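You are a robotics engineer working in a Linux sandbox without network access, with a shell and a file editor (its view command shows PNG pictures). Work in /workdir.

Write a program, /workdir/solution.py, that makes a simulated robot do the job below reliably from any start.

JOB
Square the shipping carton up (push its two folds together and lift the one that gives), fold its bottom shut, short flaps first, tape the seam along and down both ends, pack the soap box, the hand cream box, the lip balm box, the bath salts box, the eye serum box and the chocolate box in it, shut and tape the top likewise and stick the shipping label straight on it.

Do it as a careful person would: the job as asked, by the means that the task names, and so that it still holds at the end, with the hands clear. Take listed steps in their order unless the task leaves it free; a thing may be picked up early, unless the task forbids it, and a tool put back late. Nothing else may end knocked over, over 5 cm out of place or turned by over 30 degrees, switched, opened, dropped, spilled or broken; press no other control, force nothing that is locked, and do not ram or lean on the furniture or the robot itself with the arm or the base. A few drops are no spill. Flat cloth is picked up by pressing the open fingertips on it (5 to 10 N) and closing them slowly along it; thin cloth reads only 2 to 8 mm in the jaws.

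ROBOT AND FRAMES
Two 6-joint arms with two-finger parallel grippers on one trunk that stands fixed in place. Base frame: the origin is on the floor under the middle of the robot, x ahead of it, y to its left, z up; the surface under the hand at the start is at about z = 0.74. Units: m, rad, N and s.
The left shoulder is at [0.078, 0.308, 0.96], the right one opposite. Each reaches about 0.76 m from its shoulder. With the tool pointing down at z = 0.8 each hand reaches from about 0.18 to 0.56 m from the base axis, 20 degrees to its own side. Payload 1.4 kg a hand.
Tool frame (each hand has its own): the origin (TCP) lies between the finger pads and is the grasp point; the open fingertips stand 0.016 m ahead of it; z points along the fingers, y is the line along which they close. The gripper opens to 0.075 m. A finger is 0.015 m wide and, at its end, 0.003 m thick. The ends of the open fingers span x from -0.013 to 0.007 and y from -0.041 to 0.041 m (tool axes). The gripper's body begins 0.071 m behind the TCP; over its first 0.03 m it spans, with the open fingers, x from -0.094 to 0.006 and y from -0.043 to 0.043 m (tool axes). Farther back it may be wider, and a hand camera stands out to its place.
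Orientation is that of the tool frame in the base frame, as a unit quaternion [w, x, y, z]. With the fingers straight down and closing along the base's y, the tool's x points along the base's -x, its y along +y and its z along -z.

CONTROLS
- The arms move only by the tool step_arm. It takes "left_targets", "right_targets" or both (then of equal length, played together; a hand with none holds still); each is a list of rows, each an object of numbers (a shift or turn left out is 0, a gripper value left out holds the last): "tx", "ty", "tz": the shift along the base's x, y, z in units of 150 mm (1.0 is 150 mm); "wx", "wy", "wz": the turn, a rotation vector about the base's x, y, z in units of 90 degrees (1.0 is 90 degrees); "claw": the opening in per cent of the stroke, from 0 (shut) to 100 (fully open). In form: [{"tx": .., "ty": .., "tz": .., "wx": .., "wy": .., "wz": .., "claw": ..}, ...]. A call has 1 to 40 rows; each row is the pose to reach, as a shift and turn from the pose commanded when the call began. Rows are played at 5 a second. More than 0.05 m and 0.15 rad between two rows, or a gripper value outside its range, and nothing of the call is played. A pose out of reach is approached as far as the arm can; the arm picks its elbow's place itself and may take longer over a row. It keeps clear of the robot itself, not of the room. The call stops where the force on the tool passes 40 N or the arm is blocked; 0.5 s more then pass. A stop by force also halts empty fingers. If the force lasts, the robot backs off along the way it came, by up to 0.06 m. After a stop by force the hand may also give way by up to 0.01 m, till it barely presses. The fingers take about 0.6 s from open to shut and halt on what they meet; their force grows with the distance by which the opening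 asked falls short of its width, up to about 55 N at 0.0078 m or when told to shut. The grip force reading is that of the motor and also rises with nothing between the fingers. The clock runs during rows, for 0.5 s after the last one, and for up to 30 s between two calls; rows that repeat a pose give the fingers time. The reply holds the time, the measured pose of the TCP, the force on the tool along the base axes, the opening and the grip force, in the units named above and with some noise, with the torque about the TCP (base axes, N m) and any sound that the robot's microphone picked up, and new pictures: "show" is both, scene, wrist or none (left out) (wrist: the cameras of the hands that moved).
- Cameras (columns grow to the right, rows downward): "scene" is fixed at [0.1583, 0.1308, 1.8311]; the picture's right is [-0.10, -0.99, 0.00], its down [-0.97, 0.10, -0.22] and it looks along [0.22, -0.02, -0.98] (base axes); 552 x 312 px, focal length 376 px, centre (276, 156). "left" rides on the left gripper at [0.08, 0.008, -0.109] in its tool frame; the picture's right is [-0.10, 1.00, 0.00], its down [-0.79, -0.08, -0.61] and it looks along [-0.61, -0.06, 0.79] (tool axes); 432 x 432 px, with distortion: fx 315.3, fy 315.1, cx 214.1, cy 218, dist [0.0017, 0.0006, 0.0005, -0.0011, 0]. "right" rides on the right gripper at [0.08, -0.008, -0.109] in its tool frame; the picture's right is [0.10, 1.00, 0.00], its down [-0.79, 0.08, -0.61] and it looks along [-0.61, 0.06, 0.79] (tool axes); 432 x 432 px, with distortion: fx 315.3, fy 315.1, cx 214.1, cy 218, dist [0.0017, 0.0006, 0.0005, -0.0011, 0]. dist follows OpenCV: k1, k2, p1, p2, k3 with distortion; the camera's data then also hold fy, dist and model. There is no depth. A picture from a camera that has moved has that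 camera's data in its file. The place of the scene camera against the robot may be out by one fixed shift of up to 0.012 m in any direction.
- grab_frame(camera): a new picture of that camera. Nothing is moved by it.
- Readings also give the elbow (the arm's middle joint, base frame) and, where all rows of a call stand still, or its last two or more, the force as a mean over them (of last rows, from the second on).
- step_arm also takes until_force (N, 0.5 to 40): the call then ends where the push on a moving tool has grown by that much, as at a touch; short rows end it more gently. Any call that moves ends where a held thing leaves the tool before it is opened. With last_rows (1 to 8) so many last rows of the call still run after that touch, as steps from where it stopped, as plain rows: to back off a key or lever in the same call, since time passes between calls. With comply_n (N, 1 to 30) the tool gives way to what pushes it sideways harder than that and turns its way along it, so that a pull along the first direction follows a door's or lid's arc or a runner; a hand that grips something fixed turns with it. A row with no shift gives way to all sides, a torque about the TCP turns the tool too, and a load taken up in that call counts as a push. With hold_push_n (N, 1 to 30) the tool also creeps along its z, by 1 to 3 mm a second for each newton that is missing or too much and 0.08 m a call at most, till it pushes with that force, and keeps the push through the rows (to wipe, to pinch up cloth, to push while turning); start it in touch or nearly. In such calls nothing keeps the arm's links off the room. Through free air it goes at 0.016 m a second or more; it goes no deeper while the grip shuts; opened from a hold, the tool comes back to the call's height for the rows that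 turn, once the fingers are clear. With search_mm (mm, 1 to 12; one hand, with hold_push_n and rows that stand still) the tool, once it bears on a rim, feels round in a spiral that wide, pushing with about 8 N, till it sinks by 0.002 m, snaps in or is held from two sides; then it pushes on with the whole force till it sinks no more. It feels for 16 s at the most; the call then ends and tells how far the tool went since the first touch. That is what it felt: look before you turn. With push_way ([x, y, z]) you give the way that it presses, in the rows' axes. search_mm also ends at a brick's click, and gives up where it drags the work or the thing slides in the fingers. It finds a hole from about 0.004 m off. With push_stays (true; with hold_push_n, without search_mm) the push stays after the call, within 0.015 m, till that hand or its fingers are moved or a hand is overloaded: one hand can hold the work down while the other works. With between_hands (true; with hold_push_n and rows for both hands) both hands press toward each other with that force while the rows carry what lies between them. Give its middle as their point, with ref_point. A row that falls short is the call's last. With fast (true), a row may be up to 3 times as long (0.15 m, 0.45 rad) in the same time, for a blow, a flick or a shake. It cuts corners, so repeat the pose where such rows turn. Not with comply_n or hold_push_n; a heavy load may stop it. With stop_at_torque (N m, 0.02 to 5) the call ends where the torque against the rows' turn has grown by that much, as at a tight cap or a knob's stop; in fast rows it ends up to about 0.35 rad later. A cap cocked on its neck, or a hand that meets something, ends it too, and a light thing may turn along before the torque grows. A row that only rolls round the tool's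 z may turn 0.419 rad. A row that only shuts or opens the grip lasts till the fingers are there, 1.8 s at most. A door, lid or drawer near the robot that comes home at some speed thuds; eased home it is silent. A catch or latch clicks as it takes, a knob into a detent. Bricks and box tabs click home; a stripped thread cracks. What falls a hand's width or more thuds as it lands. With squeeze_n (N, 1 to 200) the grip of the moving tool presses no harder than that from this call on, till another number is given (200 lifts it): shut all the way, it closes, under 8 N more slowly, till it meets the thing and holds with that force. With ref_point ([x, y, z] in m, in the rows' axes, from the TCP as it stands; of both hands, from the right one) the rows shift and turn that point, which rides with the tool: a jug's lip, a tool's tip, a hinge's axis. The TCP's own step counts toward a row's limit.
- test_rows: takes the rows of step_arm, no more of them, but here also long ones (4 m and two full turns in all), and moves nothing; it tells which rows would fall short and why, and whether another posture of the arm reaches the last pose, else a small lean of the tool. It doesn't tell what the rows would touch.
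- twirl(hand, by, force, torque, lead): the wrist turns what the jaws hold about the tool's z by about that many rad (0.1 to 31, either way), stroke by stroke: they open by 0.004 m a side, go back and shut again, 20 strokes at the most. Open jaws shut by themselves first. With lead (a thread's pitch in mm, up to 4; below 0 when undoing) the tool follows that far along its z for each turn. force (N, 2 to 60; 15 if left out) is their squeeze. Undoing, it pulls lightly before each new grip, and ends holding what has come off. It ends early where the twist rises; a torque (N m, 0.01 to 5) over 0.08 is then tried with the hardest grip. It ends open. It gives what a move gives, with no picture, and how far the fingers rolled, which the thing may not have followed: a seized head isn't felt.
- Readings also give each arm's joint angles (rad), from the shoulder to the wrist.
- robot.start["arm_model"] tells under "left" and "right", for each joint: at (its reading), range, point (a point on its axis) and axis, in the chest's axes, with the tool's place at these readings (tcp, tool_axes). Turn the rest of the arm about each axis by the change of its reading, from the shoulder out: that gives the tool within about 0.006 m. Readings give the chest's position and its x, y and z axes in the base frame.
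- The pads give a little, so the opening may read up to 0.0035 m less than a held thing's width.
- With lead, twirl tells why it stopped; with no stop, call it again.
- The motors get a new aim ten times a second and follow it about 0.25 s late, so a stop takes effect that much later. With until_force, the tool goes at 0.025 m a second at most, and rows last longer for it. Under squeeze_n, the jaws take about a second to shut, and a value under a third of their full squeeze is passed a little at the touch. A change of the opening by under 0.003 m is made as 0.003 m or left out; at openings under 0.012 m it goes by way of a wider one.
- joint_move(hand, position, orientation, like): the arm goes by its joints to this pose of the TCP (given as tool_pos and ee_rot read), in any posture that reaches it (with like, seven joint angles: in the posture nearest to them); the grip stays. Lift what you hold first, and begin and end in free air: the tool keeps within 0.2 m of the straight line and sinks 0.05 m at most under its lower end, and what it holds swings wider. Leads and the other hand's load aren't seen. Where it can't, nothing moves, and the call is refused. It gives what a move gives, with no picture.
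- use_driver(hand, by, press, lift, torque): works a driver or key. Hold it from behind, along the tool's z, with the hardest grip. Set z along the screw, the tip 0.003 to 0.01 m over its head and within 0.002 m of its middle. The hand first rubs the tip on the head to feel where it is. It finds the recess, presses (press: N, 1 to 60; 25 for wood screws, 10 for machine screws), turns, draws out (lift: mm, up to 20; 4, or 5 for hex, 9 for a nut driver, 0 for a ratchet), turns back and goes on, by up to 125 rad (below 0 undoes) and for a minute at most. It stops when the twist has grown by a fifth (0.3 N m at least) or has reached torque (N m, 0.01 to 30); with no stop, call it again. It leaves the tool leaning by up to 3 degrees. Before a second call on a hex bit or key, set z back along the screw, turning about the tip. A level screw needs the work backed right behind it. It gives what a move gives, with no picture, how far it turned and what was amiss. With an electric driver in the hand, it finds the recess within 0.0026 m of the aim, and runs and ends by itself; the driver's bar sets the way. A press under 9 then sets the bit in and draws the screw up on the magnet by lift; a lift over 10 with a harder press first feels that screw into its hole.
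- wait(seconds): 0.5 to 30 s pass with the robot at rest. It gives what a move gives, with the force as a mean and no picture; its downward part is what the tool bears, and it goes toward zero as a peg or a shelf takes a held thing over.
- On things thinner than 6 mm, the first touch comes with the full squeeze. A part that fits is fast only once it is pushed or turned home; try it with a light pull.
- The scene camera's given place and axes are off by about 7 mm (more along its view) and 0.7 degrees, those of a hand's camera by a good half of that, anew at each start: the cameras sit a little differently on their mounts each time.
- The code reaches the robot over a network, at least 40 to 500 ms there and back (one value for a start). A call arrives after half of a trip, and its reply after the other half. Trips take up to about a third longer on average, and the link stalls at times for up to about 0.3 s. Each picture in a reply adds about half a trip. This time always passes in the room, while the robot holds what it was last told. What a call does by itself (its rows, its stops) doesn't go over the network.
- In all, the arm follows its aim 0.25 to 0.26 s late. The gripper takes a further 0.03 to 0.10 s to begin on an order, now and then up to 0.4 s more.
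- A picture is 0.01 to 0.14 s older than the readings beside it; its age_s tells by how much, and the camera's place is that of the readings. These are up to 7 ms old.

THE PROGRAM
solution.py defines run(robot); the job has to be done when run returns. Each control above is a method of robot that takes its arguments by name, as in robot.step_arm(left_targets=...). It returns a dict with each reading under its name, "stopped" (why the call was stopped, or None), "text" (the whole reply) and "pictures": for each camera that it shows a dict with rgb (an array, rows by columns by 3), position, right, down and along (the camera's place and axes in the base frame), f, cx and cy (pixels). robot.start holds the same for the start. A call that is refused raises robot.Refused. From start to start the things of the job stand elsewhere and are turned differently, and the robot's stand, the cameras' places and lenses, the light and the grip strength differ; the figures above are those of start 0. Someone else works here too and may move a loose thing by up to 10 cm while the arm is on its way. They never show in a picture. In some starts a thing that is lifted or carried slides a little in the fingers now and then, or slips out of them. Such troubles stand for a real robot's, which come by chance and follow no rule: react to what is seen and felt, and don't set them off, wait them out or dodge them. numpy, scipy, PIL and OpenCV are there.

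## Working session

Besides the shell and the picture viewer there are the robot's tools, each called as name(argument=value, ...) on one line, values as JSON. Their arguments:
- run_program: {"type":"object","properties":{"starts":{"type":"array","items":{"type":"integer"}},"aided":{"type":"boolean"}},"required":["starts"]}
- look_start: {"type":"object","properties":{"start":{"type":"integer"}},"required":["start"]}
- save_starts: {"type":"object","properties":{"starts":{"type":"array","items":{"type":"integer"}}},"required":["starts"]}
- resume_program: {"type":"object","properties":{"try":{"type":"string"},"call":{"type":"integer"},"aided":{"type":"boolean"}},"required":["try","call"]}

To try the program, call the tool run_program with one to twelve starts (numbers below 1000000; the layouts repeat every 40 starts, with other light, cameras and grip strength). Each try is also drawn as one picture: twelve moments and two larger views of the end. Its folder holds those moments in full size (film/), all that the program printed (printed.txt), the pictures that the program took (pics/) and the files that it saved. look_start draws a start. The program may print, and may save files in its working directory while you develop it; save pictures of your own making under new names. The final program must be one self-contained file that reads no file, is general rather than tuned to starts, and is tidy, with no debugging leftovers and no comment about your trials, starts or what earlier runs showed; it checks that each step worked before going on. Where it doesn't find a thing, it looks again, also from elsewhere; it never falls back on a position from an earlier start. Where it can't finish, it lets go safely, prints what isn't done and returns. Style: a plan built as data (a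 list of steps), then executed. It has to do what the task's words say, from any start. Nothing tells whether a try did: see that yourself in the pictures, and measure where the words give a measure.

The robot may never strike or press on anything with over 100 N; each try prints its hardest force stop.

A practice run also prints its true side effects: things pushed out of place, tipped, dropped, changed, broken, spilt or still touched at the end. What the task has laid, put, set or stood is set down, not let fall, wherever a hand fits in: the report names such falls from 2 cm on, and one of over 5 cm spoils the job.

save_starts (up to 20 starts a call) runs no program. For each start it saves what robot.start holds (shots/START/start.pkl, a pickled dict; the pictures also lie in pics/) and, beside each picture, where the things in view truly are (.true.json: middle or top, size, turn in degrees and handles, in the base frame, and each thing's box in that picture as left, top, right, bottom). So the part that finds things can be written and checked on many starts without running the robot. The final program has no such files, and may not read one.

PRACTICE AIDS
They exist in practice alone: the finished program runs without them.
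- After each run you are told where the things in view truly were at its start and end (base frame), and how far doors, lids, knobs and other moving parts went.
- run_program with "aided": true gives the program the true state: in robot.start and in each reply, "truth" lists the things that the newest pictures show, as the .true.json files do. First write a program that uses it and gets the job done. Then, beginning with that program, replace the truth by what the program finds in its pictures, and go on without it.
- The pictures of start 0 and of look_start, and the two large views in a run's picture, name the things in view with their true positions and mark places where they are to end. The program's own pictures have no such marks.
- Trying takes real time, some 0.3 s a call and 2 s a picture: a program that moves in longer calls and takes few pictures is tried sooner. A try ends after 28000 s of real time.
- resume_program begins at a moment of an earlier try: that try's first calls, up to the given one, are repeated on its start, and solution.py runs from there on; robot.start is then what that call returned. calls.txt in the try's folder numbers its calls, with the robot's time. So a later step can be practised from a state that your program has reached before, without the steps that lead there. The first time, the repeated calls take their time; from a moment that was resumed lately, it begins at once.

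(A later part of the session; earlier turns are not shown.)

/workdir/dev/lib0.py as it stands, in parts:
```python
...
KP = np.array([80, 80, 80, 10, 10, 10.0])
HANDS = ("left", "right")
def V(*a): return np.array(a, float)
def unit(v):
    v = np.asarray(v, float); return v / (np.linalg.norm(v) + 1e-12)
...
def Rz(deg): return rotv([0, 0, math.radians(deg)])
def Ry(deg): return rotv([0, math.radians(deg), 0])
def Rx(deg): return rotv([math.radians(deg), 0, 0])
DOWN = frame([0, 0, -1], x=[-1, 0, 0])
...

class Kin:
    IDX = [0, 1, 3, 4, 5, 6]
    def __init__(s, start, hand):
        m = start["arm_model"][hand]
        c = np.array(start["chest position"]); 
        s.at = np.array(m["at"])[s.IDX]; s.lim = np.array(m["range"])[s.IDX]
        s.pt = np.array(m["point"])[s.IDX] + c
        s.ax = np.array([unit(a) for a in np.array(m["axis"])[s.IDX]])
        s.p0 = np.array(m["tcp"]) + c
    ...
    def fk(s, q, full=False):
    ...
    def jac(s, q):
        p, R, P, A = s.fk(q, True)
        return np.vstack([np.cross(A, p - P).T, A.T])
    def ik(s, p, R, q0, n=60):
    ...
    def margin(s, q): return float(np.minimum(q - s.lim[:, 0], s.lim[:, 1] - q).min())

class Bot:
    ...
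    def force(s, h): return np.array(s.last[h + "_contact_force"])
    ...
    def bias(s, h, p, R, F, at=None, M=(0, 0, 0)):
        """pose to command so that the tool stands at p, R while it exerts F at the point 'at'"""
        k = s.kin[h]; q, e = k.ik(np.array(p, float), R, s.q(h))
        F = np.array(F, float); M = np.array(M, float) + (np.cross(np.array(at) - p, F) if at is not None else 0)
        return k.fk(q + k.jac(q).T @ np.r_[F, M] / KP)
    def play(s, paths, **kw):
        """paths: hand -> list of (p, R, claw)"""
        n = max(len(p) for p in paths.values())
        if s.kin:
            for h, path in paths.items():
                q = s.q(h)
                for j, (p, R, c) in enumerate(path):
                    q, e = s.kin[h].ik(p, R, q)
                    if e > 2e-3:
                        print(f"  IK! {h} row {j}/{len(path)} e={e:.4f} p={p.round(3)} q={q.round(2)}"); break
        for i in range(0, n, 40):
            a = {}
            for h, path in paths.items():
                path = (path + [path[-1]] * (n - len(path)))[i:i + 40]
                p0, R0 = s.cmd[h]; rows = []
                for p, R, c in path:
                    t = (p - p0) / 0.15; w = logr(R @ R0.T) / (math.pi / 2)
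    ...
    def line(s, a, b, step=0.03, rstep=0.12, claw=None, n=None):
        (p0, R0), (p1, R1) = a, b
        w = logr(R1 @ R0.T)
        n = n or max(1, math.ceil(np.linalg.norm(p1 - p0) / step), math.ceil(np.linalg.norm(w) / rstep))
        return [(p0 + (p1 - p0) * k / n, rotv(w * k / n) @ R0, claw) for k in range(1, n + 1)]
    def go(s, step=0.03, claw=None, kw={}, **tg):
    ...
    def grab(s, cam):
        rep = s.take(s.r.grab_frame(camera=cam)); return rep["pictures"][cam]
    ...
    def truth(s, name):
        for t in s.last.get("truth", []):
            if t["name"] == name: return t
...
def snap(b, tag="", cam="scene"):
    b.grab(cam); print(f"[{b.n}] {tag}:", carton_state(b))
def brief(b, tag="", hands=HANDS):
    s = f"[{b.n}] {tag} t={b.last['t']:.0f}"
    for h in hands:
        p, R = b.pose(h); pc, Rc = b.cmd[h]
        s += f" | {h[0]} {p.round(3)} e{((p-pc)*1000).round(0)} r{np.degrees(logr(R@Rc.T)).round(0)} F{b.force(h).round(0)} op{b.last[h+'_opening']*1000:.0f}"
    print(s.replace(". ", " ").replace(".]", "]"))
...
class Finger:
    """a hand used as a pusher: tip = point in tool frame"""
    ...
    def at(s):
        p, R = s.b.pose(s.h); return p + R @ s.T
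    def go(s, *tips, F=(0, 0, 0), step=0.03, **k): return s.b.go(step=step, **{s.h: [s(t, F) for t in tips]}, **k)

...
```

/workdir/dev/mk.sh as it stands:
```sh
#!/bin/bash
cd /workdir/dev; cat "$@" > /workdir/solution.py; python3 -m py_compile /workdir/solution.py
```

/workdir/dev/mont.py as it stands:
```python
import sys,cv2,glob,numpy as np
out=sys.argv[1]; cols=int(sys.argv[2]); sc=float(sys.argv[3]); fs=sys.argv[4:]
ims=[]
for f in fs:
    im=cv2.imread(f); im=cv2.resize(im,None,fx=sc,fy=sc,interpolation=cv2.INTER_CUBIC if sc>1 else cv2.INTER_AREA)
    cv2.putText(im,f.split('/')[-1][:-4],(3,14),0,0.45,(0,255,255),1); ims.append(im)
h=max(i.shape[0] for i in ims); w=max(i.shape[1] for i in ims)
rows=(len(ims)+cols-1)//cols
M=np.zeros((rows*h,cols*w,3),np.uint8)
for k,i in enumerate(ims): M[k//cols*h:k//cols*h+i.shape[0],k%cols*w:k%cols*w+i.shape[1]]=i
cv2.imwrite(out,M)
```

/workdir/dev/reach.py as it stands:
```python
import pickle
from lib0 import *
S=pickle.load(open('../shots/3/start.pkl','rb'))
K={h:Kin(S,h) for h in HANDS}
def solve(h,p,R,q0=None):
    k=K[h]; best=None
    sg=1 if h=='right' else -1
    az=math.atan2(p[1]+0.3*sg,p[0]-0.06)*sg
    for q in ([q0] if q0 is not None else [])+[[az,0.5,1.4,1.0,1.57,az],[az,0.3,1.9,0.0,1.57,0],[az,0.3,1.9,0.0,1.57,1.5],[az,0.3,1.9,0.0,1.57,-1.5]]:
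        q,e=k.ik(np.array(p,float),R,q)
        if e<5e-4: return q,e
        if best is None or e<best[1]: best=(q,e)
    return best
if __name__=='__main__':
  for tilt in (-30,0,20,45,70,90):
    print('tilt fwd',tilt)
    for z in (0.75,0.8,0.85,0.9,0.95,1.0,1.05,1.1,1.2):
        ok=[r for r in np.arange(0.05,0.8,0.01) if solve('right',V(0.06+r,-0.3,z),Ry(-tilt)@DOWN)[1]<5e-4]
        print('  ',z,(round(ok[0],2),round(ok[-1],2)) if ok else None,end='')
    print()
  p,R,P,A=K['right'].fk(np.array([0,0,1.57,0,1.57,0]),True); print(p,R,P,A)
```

```bash
cd /workdir; python3 dev/mont.py pics/m.png 4 0.9 runs/006_start4/pics/0{06,09,11,14,16,19}_right.png runs/006_start4/pics/0{28,30}_left.png; sed -n '/^def run/,$p' runs/006_start4/solution.py; cat runs/006_start4/printed.txt | cut -c1-260 | head -30
```

```text
def run(robot):
    b = Bot(robot); r = ['right']
    c = V(0.391, -0.177, 0.769); G = Rz(-7); h = V(0.296, -0.184, 0.769)
    head = c + G @ V(0.13, -0.03, 0)
    b.go(right=(V(0.40, -0.25, 0.95), DOWN))
    for yaw, off, z in ((0, 0.0, 0.83), (60, 0.03, 0.83), (-60, 0.03, 0.83)):
        R = Ry(-12) @ Rz(yaw) @ DOWN
        p = head + R @ V(-off, 0, 0); p[2] = z
        b.go(right=(p, R)); b.show('', r); b.grab('right')
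    R = G @ Ry(-20) @ DOWN
    b.go(right=[(h + V(0, 0, 0.12), R)]); b.grab('right')
    b.go(right=[(h + V(0, 0, 0.04), R)]); b.grab('right')
    b.go(right=[(h + G @ V(0.015, 0, -0.004), R)], step=0.01); b.show('', r); b.grab('right')
    b.grip('right', 0); b.show('', r); b.grab('right')
    p = b.cmd['right'][0]
    b.go(right=[(p + V(0, 0, 0.12), R)], step=0.015); b.show('', r); b.grab('right'); b.grab('scene'); print(b.truth('blue tape gun'))
    R2 = Rz(80) @ R
    b.go(right=[(V(0.36, -0.16, 0.90), R2)], step=0.02); b.show('', r); b.grab('scene'); print(b.truth('blue tape gun'))
    b.go(left=[(V(0.36, 0.2, 0.98), DOWN)]); 
    b.go(left=[(V(0.40, 0.10, 0.98), Ry(-10)@Rz(-90) @ DOWN)]); b.grab('left'); print(b.truth('blue tape gun'))
    b.go(left=[(V(0.40, 0.14, 0.95), Rz(-90) @Ry(-25)@ DOWN)]); b.grab('left')
    b.go(left=[(V(0.40, 0.16, 0.88), Rz(-90) @Ry(-45)@ DOWN)]); b.grab('left'); print(b.truth('blue tape gun')); b.show()
[2]  t=5.0 r p=[ 0.5152 -0.2243  0.8313] err=[-1.2 -1.7  1.3] rerr=[0.3 0.2 0. ] F=[-1.4  0.1  0.4] op=0.0751 q=[0.16 0.81 1.26 0.86 1.6  0.16]
[4]  t=8.2 r p=[ 0.5315 -0.1967  0.8305] err=[ 0.5 -0.1  0.5] rerr=[ 0.2 -0.1 -0.6] F=[2.9 1.4 0.2] op=0.0751 q=[ 0.3   0.86  1.2   0.88  1.63 -0.74]
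[6]  t=13.4 r p=[ 0.5306 -0.2485  0.8277] err=[-0.4  0.1 -2.3] rerr=[-0.1  0.4  0.2] F=[ 4.2  0.3 -0.9] op=0.0751 q=[0.03 0.78 1.36 0.8  1.58 1.07]
[12]  t=21.1 r p=[ 0.3096 -0.1859  0.7652] err=[-1.3 -0.1  0.2] rerr=[-0.2  0.3 -0.3] F=[-1.8 -0.5  0.5] op=0.0751 q=[0.46 0.29 2.48 0.09 1.76 0.56]
[14]  t=23.7 r p=[ 0.3105 -0.1842  0.7655] err=[-0.4  1.6  0.5] rerr=[0.4 0.3 0.3] F=[-1.1  0.  -0.2] op=0.0218 q=[0.46 0.29 2.48 0.08 1.75 0.55]
[16]  t=26.7 r p=[ 0.2936 -0.192   0.8731] err=[-17.3  -6.2 -11.9] rerr=[-1.5  4.5  0.5] F=[-0.1  0.4 -4.9] op=0.0218 q=[ 0.46 -0.02  2.27  0.68  1.74  0.55]
{'name': 'blue tape gun', 'centre': [0.372, -0.191, 0.869], 'size': [0.307, 0.125, 0.058], 'yaw': -9.0, 'tilt': 5, 'foot_top_z': [0.826, 0.913], 'handles': [[0.278, -0.195, 0.877]]}
[19]  t=31.1 r p=[ 0.3497 -0.1705  0.8896] err=[-10.3 -10.5 -10.4] rerr=[-3.2  2.1 -0.6] F=[-0.9  0.1 -4.1] op=0.0218 q=[ 0.4   0.18  1.98  0.81  1.34 -0.84]
{'name': 'blue tape gun', 'centre': [0.357, -0.098, 0.885], 'size': [0.307, 0.125, 0.058], 'yaw': 71.0, 'tilt': 7, 'foot_top_z': [0.837, 0.933], 'handles': [[0.342, -0.191, 0.895]]}
{'name': 'blue tape gun', 'centre': [0.357, -0.098, 0.885], 'size': [0.307, 0.125, 0.058], 'yaw': 70.0, 'tilt': 7, 'foot_top_z': [0.837, 0.934], 'handles': [[0.342, -0.191, 0.895]]}
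{'name': 'blue tape gun', 'centre': [0.357, -0.098, 0.885], 'size': [0.307, 0.125, 0.058], 'yaw': 70.0, 'tilt': 7, 'foot_top_z': [0.837, 0.934], 'handles': [[0.343, -0.191, 0.895]]}
[27]  t=42.3 l p=[0.4016 0.1595 0.8828] err=[ 1.6 -0.5  2.8] rerr=[ 0.2 -0.4  0.2] F=[-2.4 -0.9 -0.6] op=0.0751 q=[ 0.16  0.32  1.92  0.74  0.8  -1.35]
[27]  t=42.3 r p=[ 0.3501 -0.1705  0.8899] err=[ -9.9 -10.5 -10.1] rerr=[-3.1  2.1 -0.6] F=[-1.  -1.2 -4.2] op=0.0218 q=[ 0.4   0.18  1.98  0.81  1.34 -0.84]
```

View /workdir/pics/m.png

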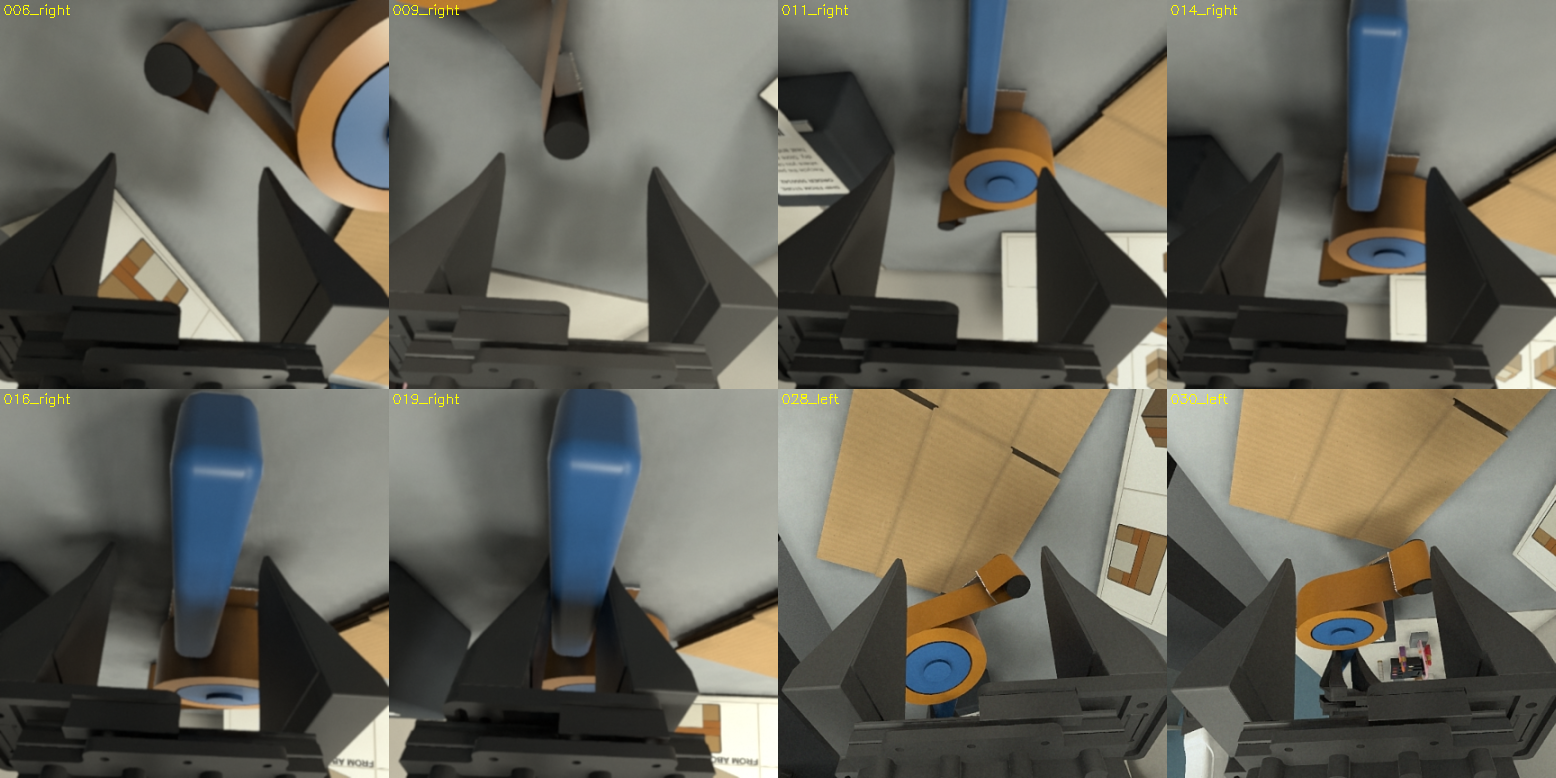

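```bash
cd /workdir/dev; cat > r2.py <<'E'
from reach import *
def gunpose(roller,U,gam,yaw=0,gu=-0.078):
    u=V(0,math.cos(math.radians(U)),math.sin(math.radians(U))); w=V(-1,0,0); G=Rz(yaw)@np.stack([u,np.cross(w,u),w],1)
    return np.array(roller)+G@(V(gu,-0.018,-0.004)-V(0.141,-0.05,0)), G@Ry(-gam)@DOWN
for gam in (0,20,40):
  for zt in (0.845,0.917):
    print('gam',gam,'ztop',zt)
    for xc,yc in ((0.33,0.0),(0.33,0.1),(0.40,0.0),(0.40,0.1),(0.48,0.0),(0.48,0.1)):
        s=''
        for dy,dz,U in ((-0.126,-0.06,-85),(-0.126,0.013,-85),(0,0.013,-110),(0.126,0.013,-110),(0.18,0.0,-110),(0.18,0.0,-55),(0.126,-0.06,-170)):
            p,R=gunpose((xc,yc+dy,zt+dz),U,gam); q,e=solve('right',p,R)
            s+=f" {K['right'].margin(q):5.2f}" if e<5e-4 else f" x{e*1000:3.0f} "
        print('   ',xc,yc,s)
print('turn')
for lam in (35,50,65):
  for xc,yc in ((0.33,0.0),(0.33,0.1),(0.40,0.05),(0.48,0.05)):
    for z in (0.82,0.88):
      s=''
      for h,sg in (('left',1),('right',-1)):
        ok=[]
        for psi in range(-60,121,10):
            R=Ry(-psi)@Rx(-sg*lam)@DOWN; tip=V(xc,yc+sg*0.113,z)
            q,e=solve(h,tip-0.016*R[:,2],R)
            if e<5e-4: ok.append(psi)
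        s+=f" {h} {ok[0] if ok else None}..{ok[-1] if ok else None}({len(ok)})"
      print(lam,xc,yc,z,s)
E
time python3 r2.py
```

```text
gam 0 ztop 0.845
    0.33 0.0  x165  x203  x147  x144  x143  x 94  x  3 
    0.33 0.1  x187  x202  x145  x142  x135  x 92  x 96 
    0.4 0.0  x191  x203  x149  x148  x147  x 96  x 22 
    0.4 0.1  x203  x203  x148  x147  x141  x 95  x110 
    0.48 0.0  x202  x204  x150  x149  x149  x 96  x 46 
    0.48 0.1  x203  x203  x149  x149  x142  x 96  x127 
gam 0 ztop 0.917
    0.33 0.0  x203  x203  x147  x144  x136  x 94   0.14
    0.33 0.1  x202  x202  x145  x142  x139  x 92  x 87 
    0.4 0.0  x203  x203  x149  x148  x147  x 96  x 12 
    0.4 0.1  x203  x203  x148  x147  x136  x 95  x101 
    0.48 0.0  x204  x204  x150  x149  x149  x 96  x 38 
    0.48 0.1  x203  x203  x149  x144  x145  x 96  x126 
gam 20 ztop 0.845
    0.33 0.0  x124  x124  x 69  x 30  x 42   0.02 x 57 
    0.33 0.1  x 78  x 78  x 37  x 81  x120   0.09 x128 
    0.4 0.0  x154  x154  x140  x 99  x 98  x 25  x 61 
    0.4 0.1  x120  x120  x107  x125  x155  x 10  x151 
    0.48 0.0  x169  x169  x184  x150  x154  x 43  x 90 
    0.48 0.1  x144  x144  x157  x173  x197  x 30  x178 
gam 20 ztop 0.917
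    0.33 0.0  x124  x124  x 69  x 47  x 70   0.02 x 51 
    0.33 0.1  x 78  x 78  x 37  x107  x143   0.09 x122 
    0.4 0.0  x154  x154  x140  x 99  x118  x 25  x 53 
    0.4 0.1  x120  x120  x107  x147  x176  x 10  x143 
    0.48 0.0  x169  x169  x184  x159  x169  x 43  x 85 
    0.48 0.1  x144  x144  x157  x191  x215  x 30  x172 
gam 40 ztop 0.845
    0.33 0.0  x 92  x 92  x  1  x 38  x 67   0.10 x138 
    0.33 0.1  x 38  x 38  x 27  x 96  x132   0.18 x171 
    0.4 0.0  x128  x128  x 53  x 62  x 84  x  7  x118 
    0.4 0.1  x 81  x 81  x 47  x119  x158   0.05 x179 
    0.48 0.0  x149  x149  x 99  x102  x125  x 29  x125 
    0.48 0.1  x110  x110  x 93  x157  x189  x 11  x202 
gam 40 ztop 0.917
    0.33 0.0  x 92  x 92  x 45  x 74  x 91   0.10 x134 
    0.33 0.1  x 38  x 38  x 53  x121  x154   0.18 x166 
    0.4 0.0  x128  x128  x 53  x 93  x111  x  7  x110 
    0.4 0.1  x 81  x 81  x 85  x145  x179   0.05 x173 
    0.48 0.0  x149  x149  x101  x128  x150  x 29  x118 
    0.48 0.1  x110  x110  x120  x182  x213  x 11  x195 
turn
35 0.33 0.0 0.82  left -50..60(12) right -50..60(12)
35 0.33 0.0 0.88  left -40..60(11) right -40..60(11)
35 0.33 0.1 0.82  left -40..50(10) right -50..70(13)
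35 0.33 0.1 0.88  left -30..60(10) right -40..80(13)
35 0.4 0.05 0.82  left -30..70(11) right -30..70(11)
35 0.4 0.05 0.88  left -20..80(11) right -30..80(12)
35 0.48 0.05 0.82  left -10..70(9) right -10..80(10)
35 0.48 0.05 0.88  left -10..80(10) right -10..80(10)
50 0.33 0.0 0.82  left -50..60(12) right -50..60(12)
50 0.33 0.0 0.88  left -50..70(13) right -50..70(13)
50 0.33 0.1 0.82  left -40..70(12) right -60..60(13)
50 0.33 0.1 0.88  left -30..70(11) right -60..70(14)
50 0.4 0.05 0.82  left -30..70(11) right -40..70(12)
50 0.4 0.05 0.88  left -30..80(12) right -40..80(13)
50 0.48 0.05 0.82  left -10..80(10) right -20..80(11)
50 0.48 0.05 0.88  left -10..80(10) right -20..80(11)
65 0.33 0.0 0.82  left -60..60(13) right -60..60(13)
65 0.33 0.0 0.88  left -60..70(14) right -60..70(14)
65 0.33 0.1 0.82  left -40..80(13) right -60..60(13)
65 0.33 0.1 0.88  left -30..80(12) right -60..70(14)
65 0.4 0.05 0.82  left -40..70(12) right -60..70(14)
65 0.4 0.05 0.88  left -30..80(12) right -50..80(14)
65 0.48 0.05 0.82  left -20..80(11) right -30..80(12)
65 0.48 0.05 0.88  left -10..90(11) right -30..90(13)
real	0m27.474s
user	0m27.421s
sys	0m0.074s
```

```bash
cd /workdir/dev; cat > aik.py <<'E'
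from lib0 import *
L1, L2, OFF, L3, LZ, LX, R0, ZS = 0.264, 0.2523, -0.240, 0.074, 0.1664, 0.044, 0.02, 0.9602
LIM = np.array([[-2.583, 3.019], [-1.536, 2.059], [0.035, 3.054], [-1.536, 1.536], [0.035, 3.107], [-2.059, 2.059]])
def aik(h, p, R):
    """joint angles and margin (rad; negative = out of range or reach)"""
    sg = 1 if h == 'right' else -1
    W = p - LZ * R[:, 2] - LX * R[:, 0] - V(0.06, -0.3 * sg, ZS)
    az = math.atan2(W[1], W[0]); er = V(math.cos(az), math.sin(az), 0); et = V(-er[1], er[0], 0)
    z = R[:, 2]; b = math.asin(max(-1, min(1, z @ et))); phi = math.atan2(z @ er, -z[2])
    if phi < -2: phi += 2 * math.pi
    x0 = -(math.cos(phi) * er + math.sin(phi) * V(0, 0, 1)); c = math.atan2(R[:, 0] @ np.cross(z, x0), R[:, 0] @ x0)
    r = math.hypot(W[0], W[1]) - R0 - L3 * math.sin(phi); hh = W[2] + L3 * math.cos(phi)
    d = math.hypot(r, hh); ce = (d * d - L1 * L1 - L2 * L2) / (2 * L1 * L2)
    e = math.acos(max(-1, min(1, ce)))
    q2 = math.atan2(r, hh) - math.atan2(L2 * math.sin(e), L1 + L2 * math.cos(e)); q3 = e - OFF
    q = V(az * sg, q2, q3, math.pi - phi - q2 - q3, math.pi / 2 - sg * b * -1 * -1, sg * c)
    q[4] = math.pi / 2 + SB * sg * b
    m = min(np.minimum(q - LIM[:, 0], LIM[:, 1] - q).min(), (L1 + L2 - 0.003 - d) * 10)
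    return q, m
SB = -1
if __name__ == '__main__':
    from reach import K
    rng = np.random.default_rng(0)
    for h in HANDS:
        for _ in range(4):
            q = V(0.3, 0.4, 1.5, 0.5, 1.57, 0) + rng.uniform(-0.7, 0.7, 6)
            p, R = K[h].fk(q); print(h, (aik(h, p, R)[0] - q).round(3), q.round(2))
E
python3 aik.py
```

```text
left [ 0.    -0.     0.001 -0.     0.    -0.   ] [ 0.49  0.08  0.86 -0.18  2.01  0.58]
left [ 0.    -0.001  0.     0.     0.     0.   ] [ 0.45  0.72  1.56  1.11  2.01 -0.7 ]
left [ 0. -0. -0.  0.  0. -0.] [ 0.8  -0.25  1.82  0.05  2.08  0.06]
left [ 0.    -0.001  0.001 -0.     0.    -0.   ] [ 0.02  0.29  0.84 -0.03  1.81  0.21]
right [ 0.    -0.    -0.     0.001 -0.     0.   ] [0.46 0.24 2.2  1.17 1.83 0.21]
right [-0. -0.  0.  0. -0. -0.] [ 0.56  0.24  0.99  0.81  1.61 -0.27]
right [-0.    -0.001 -0.     0.001  0.    -0.   ] [ 0.28  0.95  2.11  0.3   1.67 -0.25]
right [-0.    -0.    -0.     0.001 -0.    -0.   ] [0.43 0.17 1.35 1.05 1.19 0.17]
```

```bash
cd /workdir/dev; cat > r3.py <<'E'
from aik import *
def gunpose(c,sig,s,z,U,gam,rev,gu=-0.06):
    u=V(0,math.cos(math.radians(U)),math.sin(math.radians(U))); w=V(-1,0,0); Y=Rz(sig-90); G=Y@np.stack([u,np.cross(w,u),w],1)
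    roller=V(c[0],c[1],z)+Y@V(0,s,0)
    return roller+G@(V(gu,-0.018,-0.004)-V(0.141,-0.05,0)), G@Ry(-gam)@(Rz(180) if rev else np.eye(3))@DOWN
def m(c,sig,s,z,Us,gam,rev): return max(aik('right',*gunpose(c,sig,s,z,U,gam,rev))[1] for U in Us)
for rev in (0,1):
  for gam in (-20,0,20,40,60):
    for c in ((0.34,0.0),(0.34,0.1),(0.42,0.0),(0.42,0.1),(0.5,0.05)):
        out=''
        for sig in range(45,226,15):
            base=min(min(m(c,sig,-0.126,zt-0.06,(-75,-85,-95),gam,rev),m(c,sig,-0.126,zt+0.013,(-75,-85,-95),gam,rev),m(c,sig,0,zt+0.013,(-80,-100,-120),gam,rev),m(c,sig,0.126,zt+0.013,(-80,-100,-120),gam,rev)) for zt in (0.845,0.917))
            air=min(m(c,sig,0.18,zt,(-55,),gam,rev) for zt in (0.845,0.917))
            wall=min(min(m(c,sig,0.126,zt-0.06,(U,),gam,rev) for U in (-165,-150)) for zt in (0.845,0.917))
            out+='  .  ' if base<0.03 else ' '+('T'+('a' if air>0.03 else '-')+('w' if wall>0.03 else '-'))+' '
        if 'T' in out: print(rev,f'{gam:3d}',c,'\t',out)
print('\t\t\t',''.join(f'{s:4d} ' for s in range(45,226,15)))
E
python3 r3.py
```

```text
0  20 (0.34, 0.0) 	   .    .   Ta-   .    .    .    .    .    .    .    .    .    .  
0  40 (0.34, 0.0) 	   .    .   Ta-   .    .    .    .    .    .    .    .    .    .  
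1 -20 (0.42, 0.1) 	   .    .    .    .    .    .    .   T--  T--   .    .    .    .  
1 -20 (0.5, 0.05) 	   .    .    .    .    .    .   T-w  T--  T--   .    .    .    .  
1   0 (0.34, 0.0) 	   .    .   Ta-  Ta-  Ta-  Taw  Taw  Ta-  Ta-  Ta-  Ta-   .    .  
1   0 (0.34, 0.1) 	   .    .    .   Ta-  Ta-  Ta-  Taw  Taw  Ta-  Ta-  Ta-   .    .  
1   0 (0.42, 0.0) 	   .    .   Ta-  Ta-  Ta-  Taw  Taw  Ta-  Ta-  Ta-   .    .    .  
1   0 (0.42, 0.1) 	   .    .   Ta-  Ta-  Ta-  Ta-  Taw  Taw  Ta-  Ta-   .    .    .  
1   0 (0.5, 0.05) 	   .    .   Ta-  Ta-  Ta-  Taw  Taw  Taw  Ta-   .    .    .    .  
1  20 (0.34, 0.0) 	   .    .   Ta-  Ta-  Ta-  Taw  Taw  Taw  Taw  Ta-   .    .    .  
1  20 (0.34, 0.1) 	   .    .    .   Ta-  Ta-  Ta-  Ta-  Taw  Taw   .    .    .    .  
1  20 (0.42, 0.0) 	   .    .   Ta-  Ta-  Ta-  Taw  Taw  Taw  Ta-   .    .    .    .  
1  20 (0.42, 0.1) 	   .    .    .    .   Ta-  Ta-  Taw  Taw   .    .    .    .    .  
1  20 (0.5, 0.05) 	   .    .    .   Ta-  Ta-  Ta-  Taw   .    .    .    .    .    .  
1  40 (0.34, 0.0) 	   .    .    .   Ta-  Ta-  Ta-  Ta-  Taw  Taw   .    .    .    .  
1  40 (0.34, 0.1) 	   .    .    .    .    .   Ta-  Ta-  Ta-   .    .    .    .    .  
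1  40 (0.42, 0.0) 	   .    .    .   Ta-  Ta-  Ta-  Ta-   .    .    .    .    .    .  
1  60 (0.34, 0.0) 	   .    .    .    .    .   Ta-   .    .    .    .    .    .    .  
			   45   60   75   90  105  120  135  150  165  180  195  210  225 
```

```bash
cd /workdir
python3 - <<'E'
s=open('/workdir/dev/lib0.py').read()
a=open('/workdir/dev/aik.py').read()
a=a[a.index('L1, L2'):a.index("if __name__")].replace("math.pi / 2 - sg * b * -1 * -1","math.pi / 2 - sg * b").replace("    q[4] = math.pi / 2 + SB * sg * b\n","").replace("SB = -1\n","")
s=s.replace("class Kin:",a+"class Kin:",1)
s=s.replace("k = s.kin[h]; q, e = k.ik(np.array(p, float), R, s.q(h))","k = s.kin[h]; q, m = aik(h, np.array(p, float), R)\n        if m < 0: print('  bias IK', h, np.round(p, 3), q.round(2), round(m, 2))")
s=s.replace("        return k.fk(q + k.jac(q).T @ np.r_[F, M] / KP)","        p0, R0_ = k.fk(q); p1, R1 = k.fk(q + k.jac(q).T @ np.r_[F, M] / KP)\n        return np.array(p) + p1 - p0, R1 @ R0_.T @ R")
s=s.replace('''                    q, e = s.kin[h].ik(p, R, q)
                    if e > 2e-3:''','''                    q, e = aik(h, p, R)
                    if e < 0:''')
open('/workdir/dev/lib0.py','w').write(s)
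open('/workdir/dev/aik.py','w').write("from lib0 import *\n")
E
cat > dev/e9.py <<'E'
def run(robot):
    b = Bot(robot)
    cx, cy = 0.485, 0.11
    L = Finger(b, 'left', Ry(-20) @ Rx(-35) @ DOWN); R = Finger(b, 'right', Ry(-20) @ Rx(6) @ DOWN)
    b.go(right=R([cx, cy - 0.278, 0.85]), left=L([cx, cy + 0.125, 0.85]), claw=0)
    b.go(left=L([cx, cy + 0.125, 0.733]), right=R([cx, cy - 0.278, 0.735]), step=0.015)
    zl = L.at()[2]; zr = R.at()[2]
    b.go(left=L([cx, cy + 0.125, zl + 0.003]), right=R([cx, cy - 0.278, zr + 0.006]))
    def pose(al, be, F, dz=0):
        a, c = math.radians(al), math.radians(be)
        yb = cy - 0.11 - 0.04 * min(1, al / 40) * 0
        A = V(cx, yb + 0.003 + 0.22 * math.cos(a), zl + 0.22 * math.sin(a))
        C = V(cx, yb - 0.15 * math.cos(c) - 0.008, zr - 0.004 + 0.15 * math.sin(c))
        d = unit(C - A); w = V(0, 0, -dz)
        return dict(left=L(A, F * d + w), right=R(C, -F * d + w, R=Ry(-20 - be * 0.12) @ Rx(6) @ DOWN))
    def seq(*ss):
        ps = [pose(*s) for s in ss]
        path = {h: [] for h in HANDS}; cur = dict(b.cmd)
        for p in ps:
            n = max(len(b.line(cur[h], p[h], 0.012)) for h in HANDS)
            for h in HANDS: path[h] += b.line(cur[h], p[h], n=n); cur[h] = p[h]
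        b.play(path); brief(b, ss[-1]); snap(b, '', 'right')
    seq((0, 2, 3, 1.5), (0, 2, 21, 1.5))
    seq((5, 2, 21), (11, 4, 20))
    seq((13, 15, 14), (20, 30, 10), (30, 47, 7))
    seq((37, 62, 6), (42, 83, 6))
    seq((35, 70, 3), (20, 75, 3), (0, 90, 2))
    b.go(step=0.01, left=L([cx, cy + 0.14, 0.77]), right=(b.cmd['right'][0] + V(0, -0.06, 0), None)); brief(b); snap(b)
E
dev/mk.sh lib0.py e9.py
```

```text
(no output)
```

run_program(starts=[13], aided=true)

```text
start 13: the program ran to its end; ended at 22 s after 15 calls; force stops 1, the hardest at 40 N; side effects: none; picture: runs/020_start13/film.png
truly, at the start (base frame, m): shipping carton middle [0.485, 0.11, 0.742], turned -90.0 degrees; soap box middle [0.39, 0.31, 0.754], turned -86.0 degrees; shipping carton inside top [0.443, 0.11, 0.818], turned -90.0 degrees; hand cream box middle [0.39, 0.405, 0.755], turned -95.0 degrees; lip balm box middle [0.512, 0.31, 0.752], turned -93.0 degrees; bath salts box middle [0.512, 0.405, 0.756], turned -84.0 degrees; eye serum box middle [0.634, 0.31, 0.756], turned -88.0 degrees; chocolate box middle [0.634, 0.405, 0.751], turned -94.0 degrees; shipping label middle [0.47, -0.41, 0.815], turned -90.0 degrees; shipping carton back bottom flap middle [0.399, -0.04, 0.751], turned to 0.0 degrees (shut 90.0, open 0.0); shipping carton front bottom flap middle [0.399, 0.11, 0.742], turned to 0.0 degrees (shut 90.0, open 0.0); shipping carton left bottom flap middle [0.403, 0.145, 0.748], turned to 0.0 degrees (shut 90.0, open 0.0); shipping carton back wall middle [0.485, -0.04, 0.751], turned to 178.0 degrees (shut 90.0, open 0.0); shipping carton left wall middle [0.485, 0.145, 0.748], turned to 2.0 degrees (shut 90.0, open 0.0);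 shipping carton back top flap middle [0.571, -0.04, 0.751], turned to 0.0 degrees (shut 90.0, open 0.0); shipping carton front top flap middle [0.571, 0.11, 0.742], turned to 0.0 degrees (shut 90.0, open 0.0)
truly, at the end (base frame, m): shipping carton middle [0.499, 0.145, 0.742], turned -91.0 degrees; soap box middle [0.39, 0.31, 0.754], turned -86.0 degrees; hand cream box middle [0.39, 0.405, 0.755], turned -95.0 degrees; lip balm box middle [0.512, 0.31, 0.752], turned -93.0 degrees; bath salts box middle [0.512, 0.405, 0.756], turned -84.0 degrees; eye serum box middle [0.634, 0.31, 0.756], turned -88.0 degrees; chocolate box middle [0.634, 0.405, 0.751], turned -94.0 degrees; shipping label middle [0.47, -0.41, 0.815], turned -90.0 degrees; shipping carton left wall middle [0.499, 0.18, 0.748], turned to 2.0 degrees (shut 90.0, open 0.0); shipping carton left bottom flap middle [0.417, 0.182, 0.749], turned to -0.5 degrees (shut 90.0, open 0.0); shipping carton left top flap middle [0.582, 0.178, 0.749], turned to -0.9 degrees (shut 90.0, open 0.0); shipping carton front bottom flap middle [0.412, 0.147, 0.742], turned to 0.8 degrees (shut 90.0, open 0.0); shipping carton front top flap middle [0.585, 0.143, 0.742], turned to 1.1 degrees (shut 90.0, open 0.0); shipping carton back wall middle [0.495, -0.005, 0.751], turned to 178.0 degrees (shut 90.0, open 0.0); shipping carton back bottom flap middle [0.409, -0.003, 0.751], turned to -0.2 degrees (shut 90.0, open 0.0); shipping carton back top flap middle [0.582, -0.007, 0.751], turned to 0.0 degrees (shut 90.0, open 0.0)
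truly, parts that move: shipping carton back bottom flap turns from 90 (shut) to 0 (open) degrees: 0 at the start, -0.2 to 0 on the way, -0.2 at the end; shipping carton front bottom flap turns from 90 (shut) to 0 (open) degrees: 0 at the start, 0 to 0.8 on the way, 0.8 at the end; shipping carton left bottom flap turns from 90 (shut) to 0 (open) degrees: 0 at the start, -0.5 to 0 on the way, -0.5 at the end; shipping carton back wall turns from 90 (shut) to 0 (open) degrees: 178 at the start, 178 to 178 on the way, 178 at the end; shipping carton left wall turns from 90 (shut) to 0 (open) degrees: 2 at the start, 2 to 2 on the way, 2 at the end; shipping carton back top flap turns from 90 (shut) to 0 (open) degrees: 0 at the start, 0 to 0 on the way, 0 at the end; shipping carton front top flap turns from 90 (shut) to 0 (open) degrees: 0 at the start, 0 to 1.1 on the way, 1.1 at the end; shipping carton left top flap turns from 90 (shut) to 0 (open) degrees: 0 at the start, -0.9 to 0 on the way, -0.9 at the end
  [2] NOTE ['stopped in row 8 (left hand): the force on the tool passed its limit at 40 N (the readings are from after the ']
[4] (0, 2, 21, 1.5) t=9 | l [0.472 0.222 0.761] e[ 27  73 -29] r[16 -5  7] F[-3 16  2] op0 | r [ 0.479 -0.139  0.769] e[  6 -97 -30] r[-19   1  -9] F[ -2 -17   0] op0
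[5] : C[0.483, 0.109, 0.742] yaw -89.0 tilt 0 Bw=178 Lb=0 Lt=0 Lw=2 Rb=-0 Rw=2
[6] (11, 4, 20) t=10 | l [0.465 0.222 0.795] e[ 18  72 -34] r[15 -3  7] F[-2 16 -0] op0 | r [ 0.488 -0.139  0.776] e[  6 -96 -39] r[-19   2  -9] F[  1 -16  -2] op0
[7] : C[0.48, 0.109, 0.766] yaw -86.0 tilt 5 Bw=178 Lb=0 Lt=0 Lw=2 Rb=-0 Rw=2
[8] (30, 47, 7) t=13 | l [0.484 0.226 0.858] e[ 12  53 -24] r[11 -1  5] F[-1 11 -2] op0 | r [ 0.477 -0.136  0.858] e[ -4 -67 -22] r[-13   3  -6] F[  2 -10  -1] op0
[9] : C[0.491, 0.112, 0.835] yaw -91.0 tilt 4 Bb=0 Bw=178 Lb=0 Lt=0 Lw=2 Rb=-0 Rw=2
[10] (42, 83, 6) t=15 | l [0.498 0.243 0.885] e[ 25  92 -33] r[18 -3  9] F[ 4 19 -1] op0 | r [ 0.476 -0.106  0.897] e[  -1 -118  -23] r[-22   4  -9] F[ -2 -20  -0] op0
[11] : C[0.502, 0.135, 0.865] yaw -93.0 tilt 7 Bb=0 Bw=178 Fb=0 Lb=0 Lt=0 Lw=2 Rb=-0
[12] (0, 90, 2) t=20 | l [0.482 0.226 0.768] e[1 2 0] r[ 1 -0  0] F[-1  0  2] op0 | r [ 0.476 -0.002  0.908] e[ 2 -2  4] r[ 0 -0  0] F[-4 -3 -2] op0
[13] : C[0.499, 0.142, 0.742] yaw -91.0 tilt 0 Bb=-0.2 Bw=178 Fb=0.8 Ft=1.1 Lb=-0.5 Lt=-0.9 Lw=2
[14]  t=22 | l [0.478 0.26  0.775] e[-2  1 -7] r[1 0 0] F[-2 -1 -0] op0 | r [ 0.476 -0.06   0.904] e[ 2 -0 -0] r[-0  0 -0] F[1 1 0] op0
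[15] : C[0.499, 0.145, 0.742] yaw -91.0 tilt 0 Bb=-0.2 Bt=0 Bw=178 Fb=0.8 Ft=1.1 Lb=-0.5 Lt=-0.9 Lw=2
```

```bash
cd /workdir
python3 - <<'E'
s=open('/workdir/dev/e9.py').read()
s=s.replace("Ry(-20) @ Rx(-35) @ DOWN","Rz(18) @ Ry(-10) @ Rx(-30) @ DOWN").replace("Rx(6)","Rx(12)")
s=s.replace("""    b.go(left=L([cx, cy + 0.125, 0.733]), right=R([cx, cy - 0.278, 0.735]), step=0.015)
""","""    b.go(left=L([cx, cy + 0.125, 0.757]), right=R([cx, cy - 0.278, 0.757]))
    b.go(left=L([cx, cy + 0.125, 0.733]), right=R([cx, cy - 0.278, 0.733]), step=0.004); brief(b)
""")
s=s.replace("seq((0, 2, 3, 1.5), (0, 2, 21, 1.5))","seq((0, 2, 3, 1.5), (0, 2, 21, 2.5))")
open('/workdir/dev/e9.py','w').write(s)
E
dev/mk.sh lib0.py e9.py
```

```text
(no output)
```

run_program(starts=[13], aided=true)

```text
start 13: the program ran to its end; ended at 23 s after 16 calls; force stops 0; side effects: order box right is still touched; order box left is still touched; picture: runs/021_start13/film.png
truly, at the start (base frame, m): shipping carton middle [0.485, 0.11, 0.742], turned -90.0 degrees; soap box middle [0.39, 0.31, 0.754], turned -86.0 degrees; shipping carton inside top [0.443, 0.11, 0.818], turned -90.0 degrees; hand cream box middle [0.39, 0.405, 0.755], turned -95.0 degrees; lip balm box middle [0.512, 0.31, 0.752], turned -93.0 degrees; bath salts box middle [0.512, 0.405, 0.756], turned -84.0 degrees; eye serum box middle [0.634, 0.31, 0.756], turned -88.0 degrees; chocolate box middle [0.634, 0.405, 0.751], turned -94.0 degrees; shipping label middle [0.47, -0.41, 0.815], turned -90.0 degrees; shipping carton back bottom flap middle [0.399, -0.04, 0.751], turned to 0.0 degrees (shut 90.0, open 0.0); shipping carton front bottom flap middle [0.399, 0.11, 0.742],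 turned to 0.0 degrees (shut 90.0, open 0.0); shipping carton left bottom flap middle [0.403, 0.145, 0.748], turned to 0.0 degrees (shut 90.0, open 0.0); shipping carton back wall middle [0.485, -0.04, 0.751], turned to 178.0 degrees (shut 90.0, open 0.0); shipping carton left wall middle [0.485, 0.145, 0.748], turned to 2.0 degrees (shut 90.0, open 0.0); shipping carton back top flap middle [0.571, -0.04, 0.751], turned to 0.0 degrees (shut 90.0, open 0.0); shipping carton front top flap middle [0.571, 0.11, 0.742], turned to 0.0 degrees (shut 90.0, open 0.0)
truly, at the end (base frame, m): shipping carton middle [0.486, 0.161, 0.787], turned -89.0 degrees; soap box middle [0.39, 0.31, 0.754], turned -86.0 degrees; shipping carton inside top [0.447, 0.186, 0.861], turned -89.0 degrees; hand cream box middle [0.39, 0.405, 0.755], turned -95.0 degrees; lip balm box middle [0.512, 0.31, 0.752], turned -93.0 degrees; bath salts box middle [0.512, 0.405, 0.756], turned -84.0 degrees; eye serum box middle [0.634, 0.31, 0.756], turned -88.0 degrees; chocolate box middle [0.634, 0.405, 0.751], turned -94.0 degrees; shipping label middle [0.47, -0.41, 0.815], turned -90.0 degrees; shipping carton left wall middle [0.486, 0.196, 0.782], turned to 2.0 degrees (shut 90.0, open 0.0); shipping carton right wall middle [0.488, -0.014, 0.85], turned to 2.0 degrees (shut 90.0, open 0.0); shipping carton right bottom flap middle [0.406, -0.013, 0.853], turned to 0.1 degrees (shut 90.0, open 0.0); shipping carton left bottom flap middle [0.404, 0.196, 0.785], turned to -0.1 degrees (shut 90.0, open 0.0); shipping carton back wall middle [0.488, 0.022, 0.845], turned to 178.0 degrees (shut 90.0, open 0.0); shipping carton left top flap middle [0.568, 0.196, 0.778], turned to 0.0 degrees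 (shut 90.0, open 0.0); shipping carton back bottom flap middle [0.402, 0.022, 0.848], turned to 0.0 degrees (shut 90.0, open 0.0)
truly, parts that move: shipping carton back bottom flap turns from 90 (shut) to 0 (open) degrees: 0 at the start, 0 to 0 on the way, 0 at the end; shipping carton front bottom flap turns from 90 (shut) to 0 (open) degrees: 0 at the start, 0 to 0 on the way, 0 at the end; shipping carton left bottom flap turns from 90 (shut) to 0 (open) degrees: 0 at the start, -0.1 to 0 on the way, -0.1 at the end; shipping carton back wall turns from 90 (shut) to 0 (open) degrees: 178 at the start, 178 to 178 on the way, 178 at the end; shipping carton left wall turns from 90 (shut) to 0 (open) degrees: 2 at the start, 2 to 2 on the way, 2 at the end; shipping carton back top flap turns from 90 (shut) to 0 (open) degrees: 0 at the start, 0 to 0 on the way, 0 at the end; shipping carton front top flap turns from 90 (shut) to 0 (open) degrees: 0 at the start, 0 to 0 on the way, 0 at the end; shipping carton left top flap turns from 90 (shut) to 0 (open) degrees: 0 at the start, 0 to 0 on the way, 0 at the end
[3]  t=6 | l [0.482 0.242 0.758] e[ 1 -0 11] r[-0 -0  0] F[-3  1  7] op0 | r [ 0.48  -0.171  0.76 ] e[ 0  1 12] r[-0 -0 -0] F[-2 -1  6] op0
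[5] (0, 2, 21, 2.5) t=10 | l [0.471 0.217 0.76 ] e[ 25  74 -24] r[16 -4  7] F[-2 18  1] op0 | r [ 0.476 -0.144  0.764] e[ 12 -91 -29] r[-18  -0  -9] F[ -0 -18   1] op0
[6] : C[0.482, 0.106, 0.742] yaw -89.0 tilt 0 Bw=178 Lb=0 Lt=0 Lw=2 Rb=-0 Rw=2
[7] (11, 4, 20) t=12 | l [0.458 0.214 0.789] e[  8  72 -37] r[16 -0  6] F[-1 17 -1] op0 | r [ 0.493 -0.146  0.776] e[ 16 -94 -38] r[-18   0 -10] F[  2 -17  -2] op0
[8] : C[0.477, 0.104, 0.766] yaw -84.0 tilt 4 Bw=178 Lb=0 Lt=0 Lw=2 Rb=0.1 Rw=2
[9] (30, 47, 7) t=14 | l [0.479 0.223 0.856] e[  6  54 -22] r[11  0  4] F[ 4 11 -0] op0 | r [ 0.482 -0.14   0.857] e[  4 -67 -22] r[-12   2  -6] F[  0 -13  -1] op0
[10] : C[0.49, 0.111, 0.835] yaw -89.0 tilt 5 Bw=178 Lb=0 Lt=0 Lw=2 Rb=0.1 Rw=2
[11] (42, 83, 6) t=16 | l [0.493 0.241 0.884] e[ 18  95 -31] r[18 -1  8] F[ 0 19 -2] op0 | r [ 0.48  -0.109  0.886] e[   4 -118  -33] r[-21   3 -10] F[ -3 -21  -1] op0
[12] : C[0.5, 0.134, 0.863] yaw -91.0 tilt 7 Bb=0 Bw=178 Lb=0 Lt=0 Lw=2 Rb=0.1 Rw=2
[13] (0, 90, 2) t=20 | l [0.484 0.266 0.761] e[ 3 45 -3] r[10  0  4] F[-4 10  5] op0 | r [ 0.482 -0.067  0.902] e[  9 -64  -1] r[-11  -0  -6] F[ -2 -13   3] op0
[14] : C[0.494, 0.159, 0.782] yaw -89.0 tilt 22 Bb=0 Bw=178 Lb=-0.1 Lt=0 Lw=2 Rb=0.1 Rw=2
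[15]  t=22 | l [0.477 0.272 0.771] e[ -3  16 -13] r[4 1 1] F[-1  3 -1] op0 | r [ 0.473 -0.077  0.897] e[ -0 -14  -6] r[-3  1 -2] F[ 1 -2  1] op0
[16] : C[0.486, 0.16, 0.786] yaw -89.0 tilt 19 Bb=0 Bw=178 Lb=-0.1 Lt=0 Lw=2 Rb=0.1 Rw=2
```

```bash
cd /workdir; cat >> dev/lib0.py <<'E'
def sync(b, ps, step=0.012, claw=None, **kw):
    """both hands through the same list of waypoints, in step"""
    path = {h: [] for h in ps[0]}; cur = dict(b.cmd)
    for p in ps:
        st = p.get("step", step); hs = [h for h in HANDS if h in p]
        n = max(len(b.line(cur[h], p[h], st)) for h in hs)
        for h in hs: path[h] += b.line(cur[h], p[h], n=n, claw=p.get("claw", claw)); cur[h] = p[h]
    return b.play({h: v for h, v in path.items() if h in HANDS}, **kw)
def wall_angle(b):
    for t in b.last.get("truth", []):
        if t["name"].endswith(("left wall", "right wall")): return t["now"]
        if t["name"].endswith("back wall"): return 180 - t["now"]
E
cat > dev/e10.py <<'E'
def trial(b, RL, RR, F, dl=0, dr=0, lift=0.022):
    for cam in ('right', 'left', 'scene'):
        b.grab(cam); t = b.truth('shipping carton')
        if t: break
    Y = Rz(t['yaw'] + 90); c = V(*t['centre'][:2], 0)
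    P = lambda y, z: c + Y @ V(0, y, z)
    L = Finger(b, 'left', Y @ RL @ DOWN); R = Finger(b, 'right', Y @ RR @ DOWN)
    sync(b, [dict(left=L(P(0.128, 0.79)), right=R(P(-0.278, 0.79)), step=0.03), dict(left=L(P(0.128, 0.757)), right=R(P(-0.278, 0.757)), step=0.02), dict(left=L(P(0.128, 0.733)), right=R(P(-0.278, 0.733)), step=0.005)], claw=0)
    zl = L.at()[2] + dl; zr = R.at()[2] + dr
    def pose(F, up, w=0):
        A, C = P(0.113, zl + up), P(-0.268, zr + 0.001); d = unit(C - A)
        return dict(left=L(A, F * d - V(0, 0, w)), right=R(C, -F * d - V(0, 0, 1)))
    sync(b, [dict(left=L(P(0.128, zl + 0.003)), right=R(P(-0.278, zr + 0.005))), pose(3, 0, 2), pose(F, 0, 2)])
    z0 = (L.at()[2] - zl, R.at()[2] - zr)
    sync(b, [pose(F, lift)], step=0.006); b.grab('right'); a = wall_angle(b); t = b.truth('shipping carton')
    res = f"theta {a} tilt {t and t['tilt']} yaw {t and t['yaw']} z0 {np.round(np.array(z0)*1000,1)} z1 {(L.at()[2]-zl)*1000:.0f} {(R.at()[2]-zr)*1000:.0f} F {b.force('left')[1]:.0f} {b.force('right')[1]:.0f}"
    sync(b, [pose(F * 0.6, 0.002), pose(0, 0.002), dict(left=L(P(0.135, 0.76)), right=R(P(-0.28, 0.76))), dict(left=L(P(0.135, 0.82)), right=R(P(-0.28, 0.82)), step=0.03)], step=0.015)
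    return res
def run(robot):
    b = Bot(robot)
    b.go(right=(V(0.47, -0.16, 0.85), Ry(-20) @ DOWN), left=(V(0.47, 0.24, 0.85), Ry(-15) @ DOWN), claw=0)
    for yl, pl, tl, tr, F in ((0, 15, 35, 6, 21), (0, 15, 35, 14, 21), (0, 15, 35, -5, 21), (18, 10, 30, 6, 21), (18, 10, 30, -5, 21), (0, 0, 35, 0, 21), (0, 0, 22, 0, 21), (0, 15, 45, 0, 21), (0, 15, 35, 0, 17), (0, 15, 35, 0, 13)):
        print((yl, pl, tl, tr, F), trial(b, Rz(yl) @ Ry(-pl) @ Rx(-tl), Ry(-20) @ Rx(tr), F))
E
dev/mk.sh lib0.py e10.py
```

```text
(no output)
```

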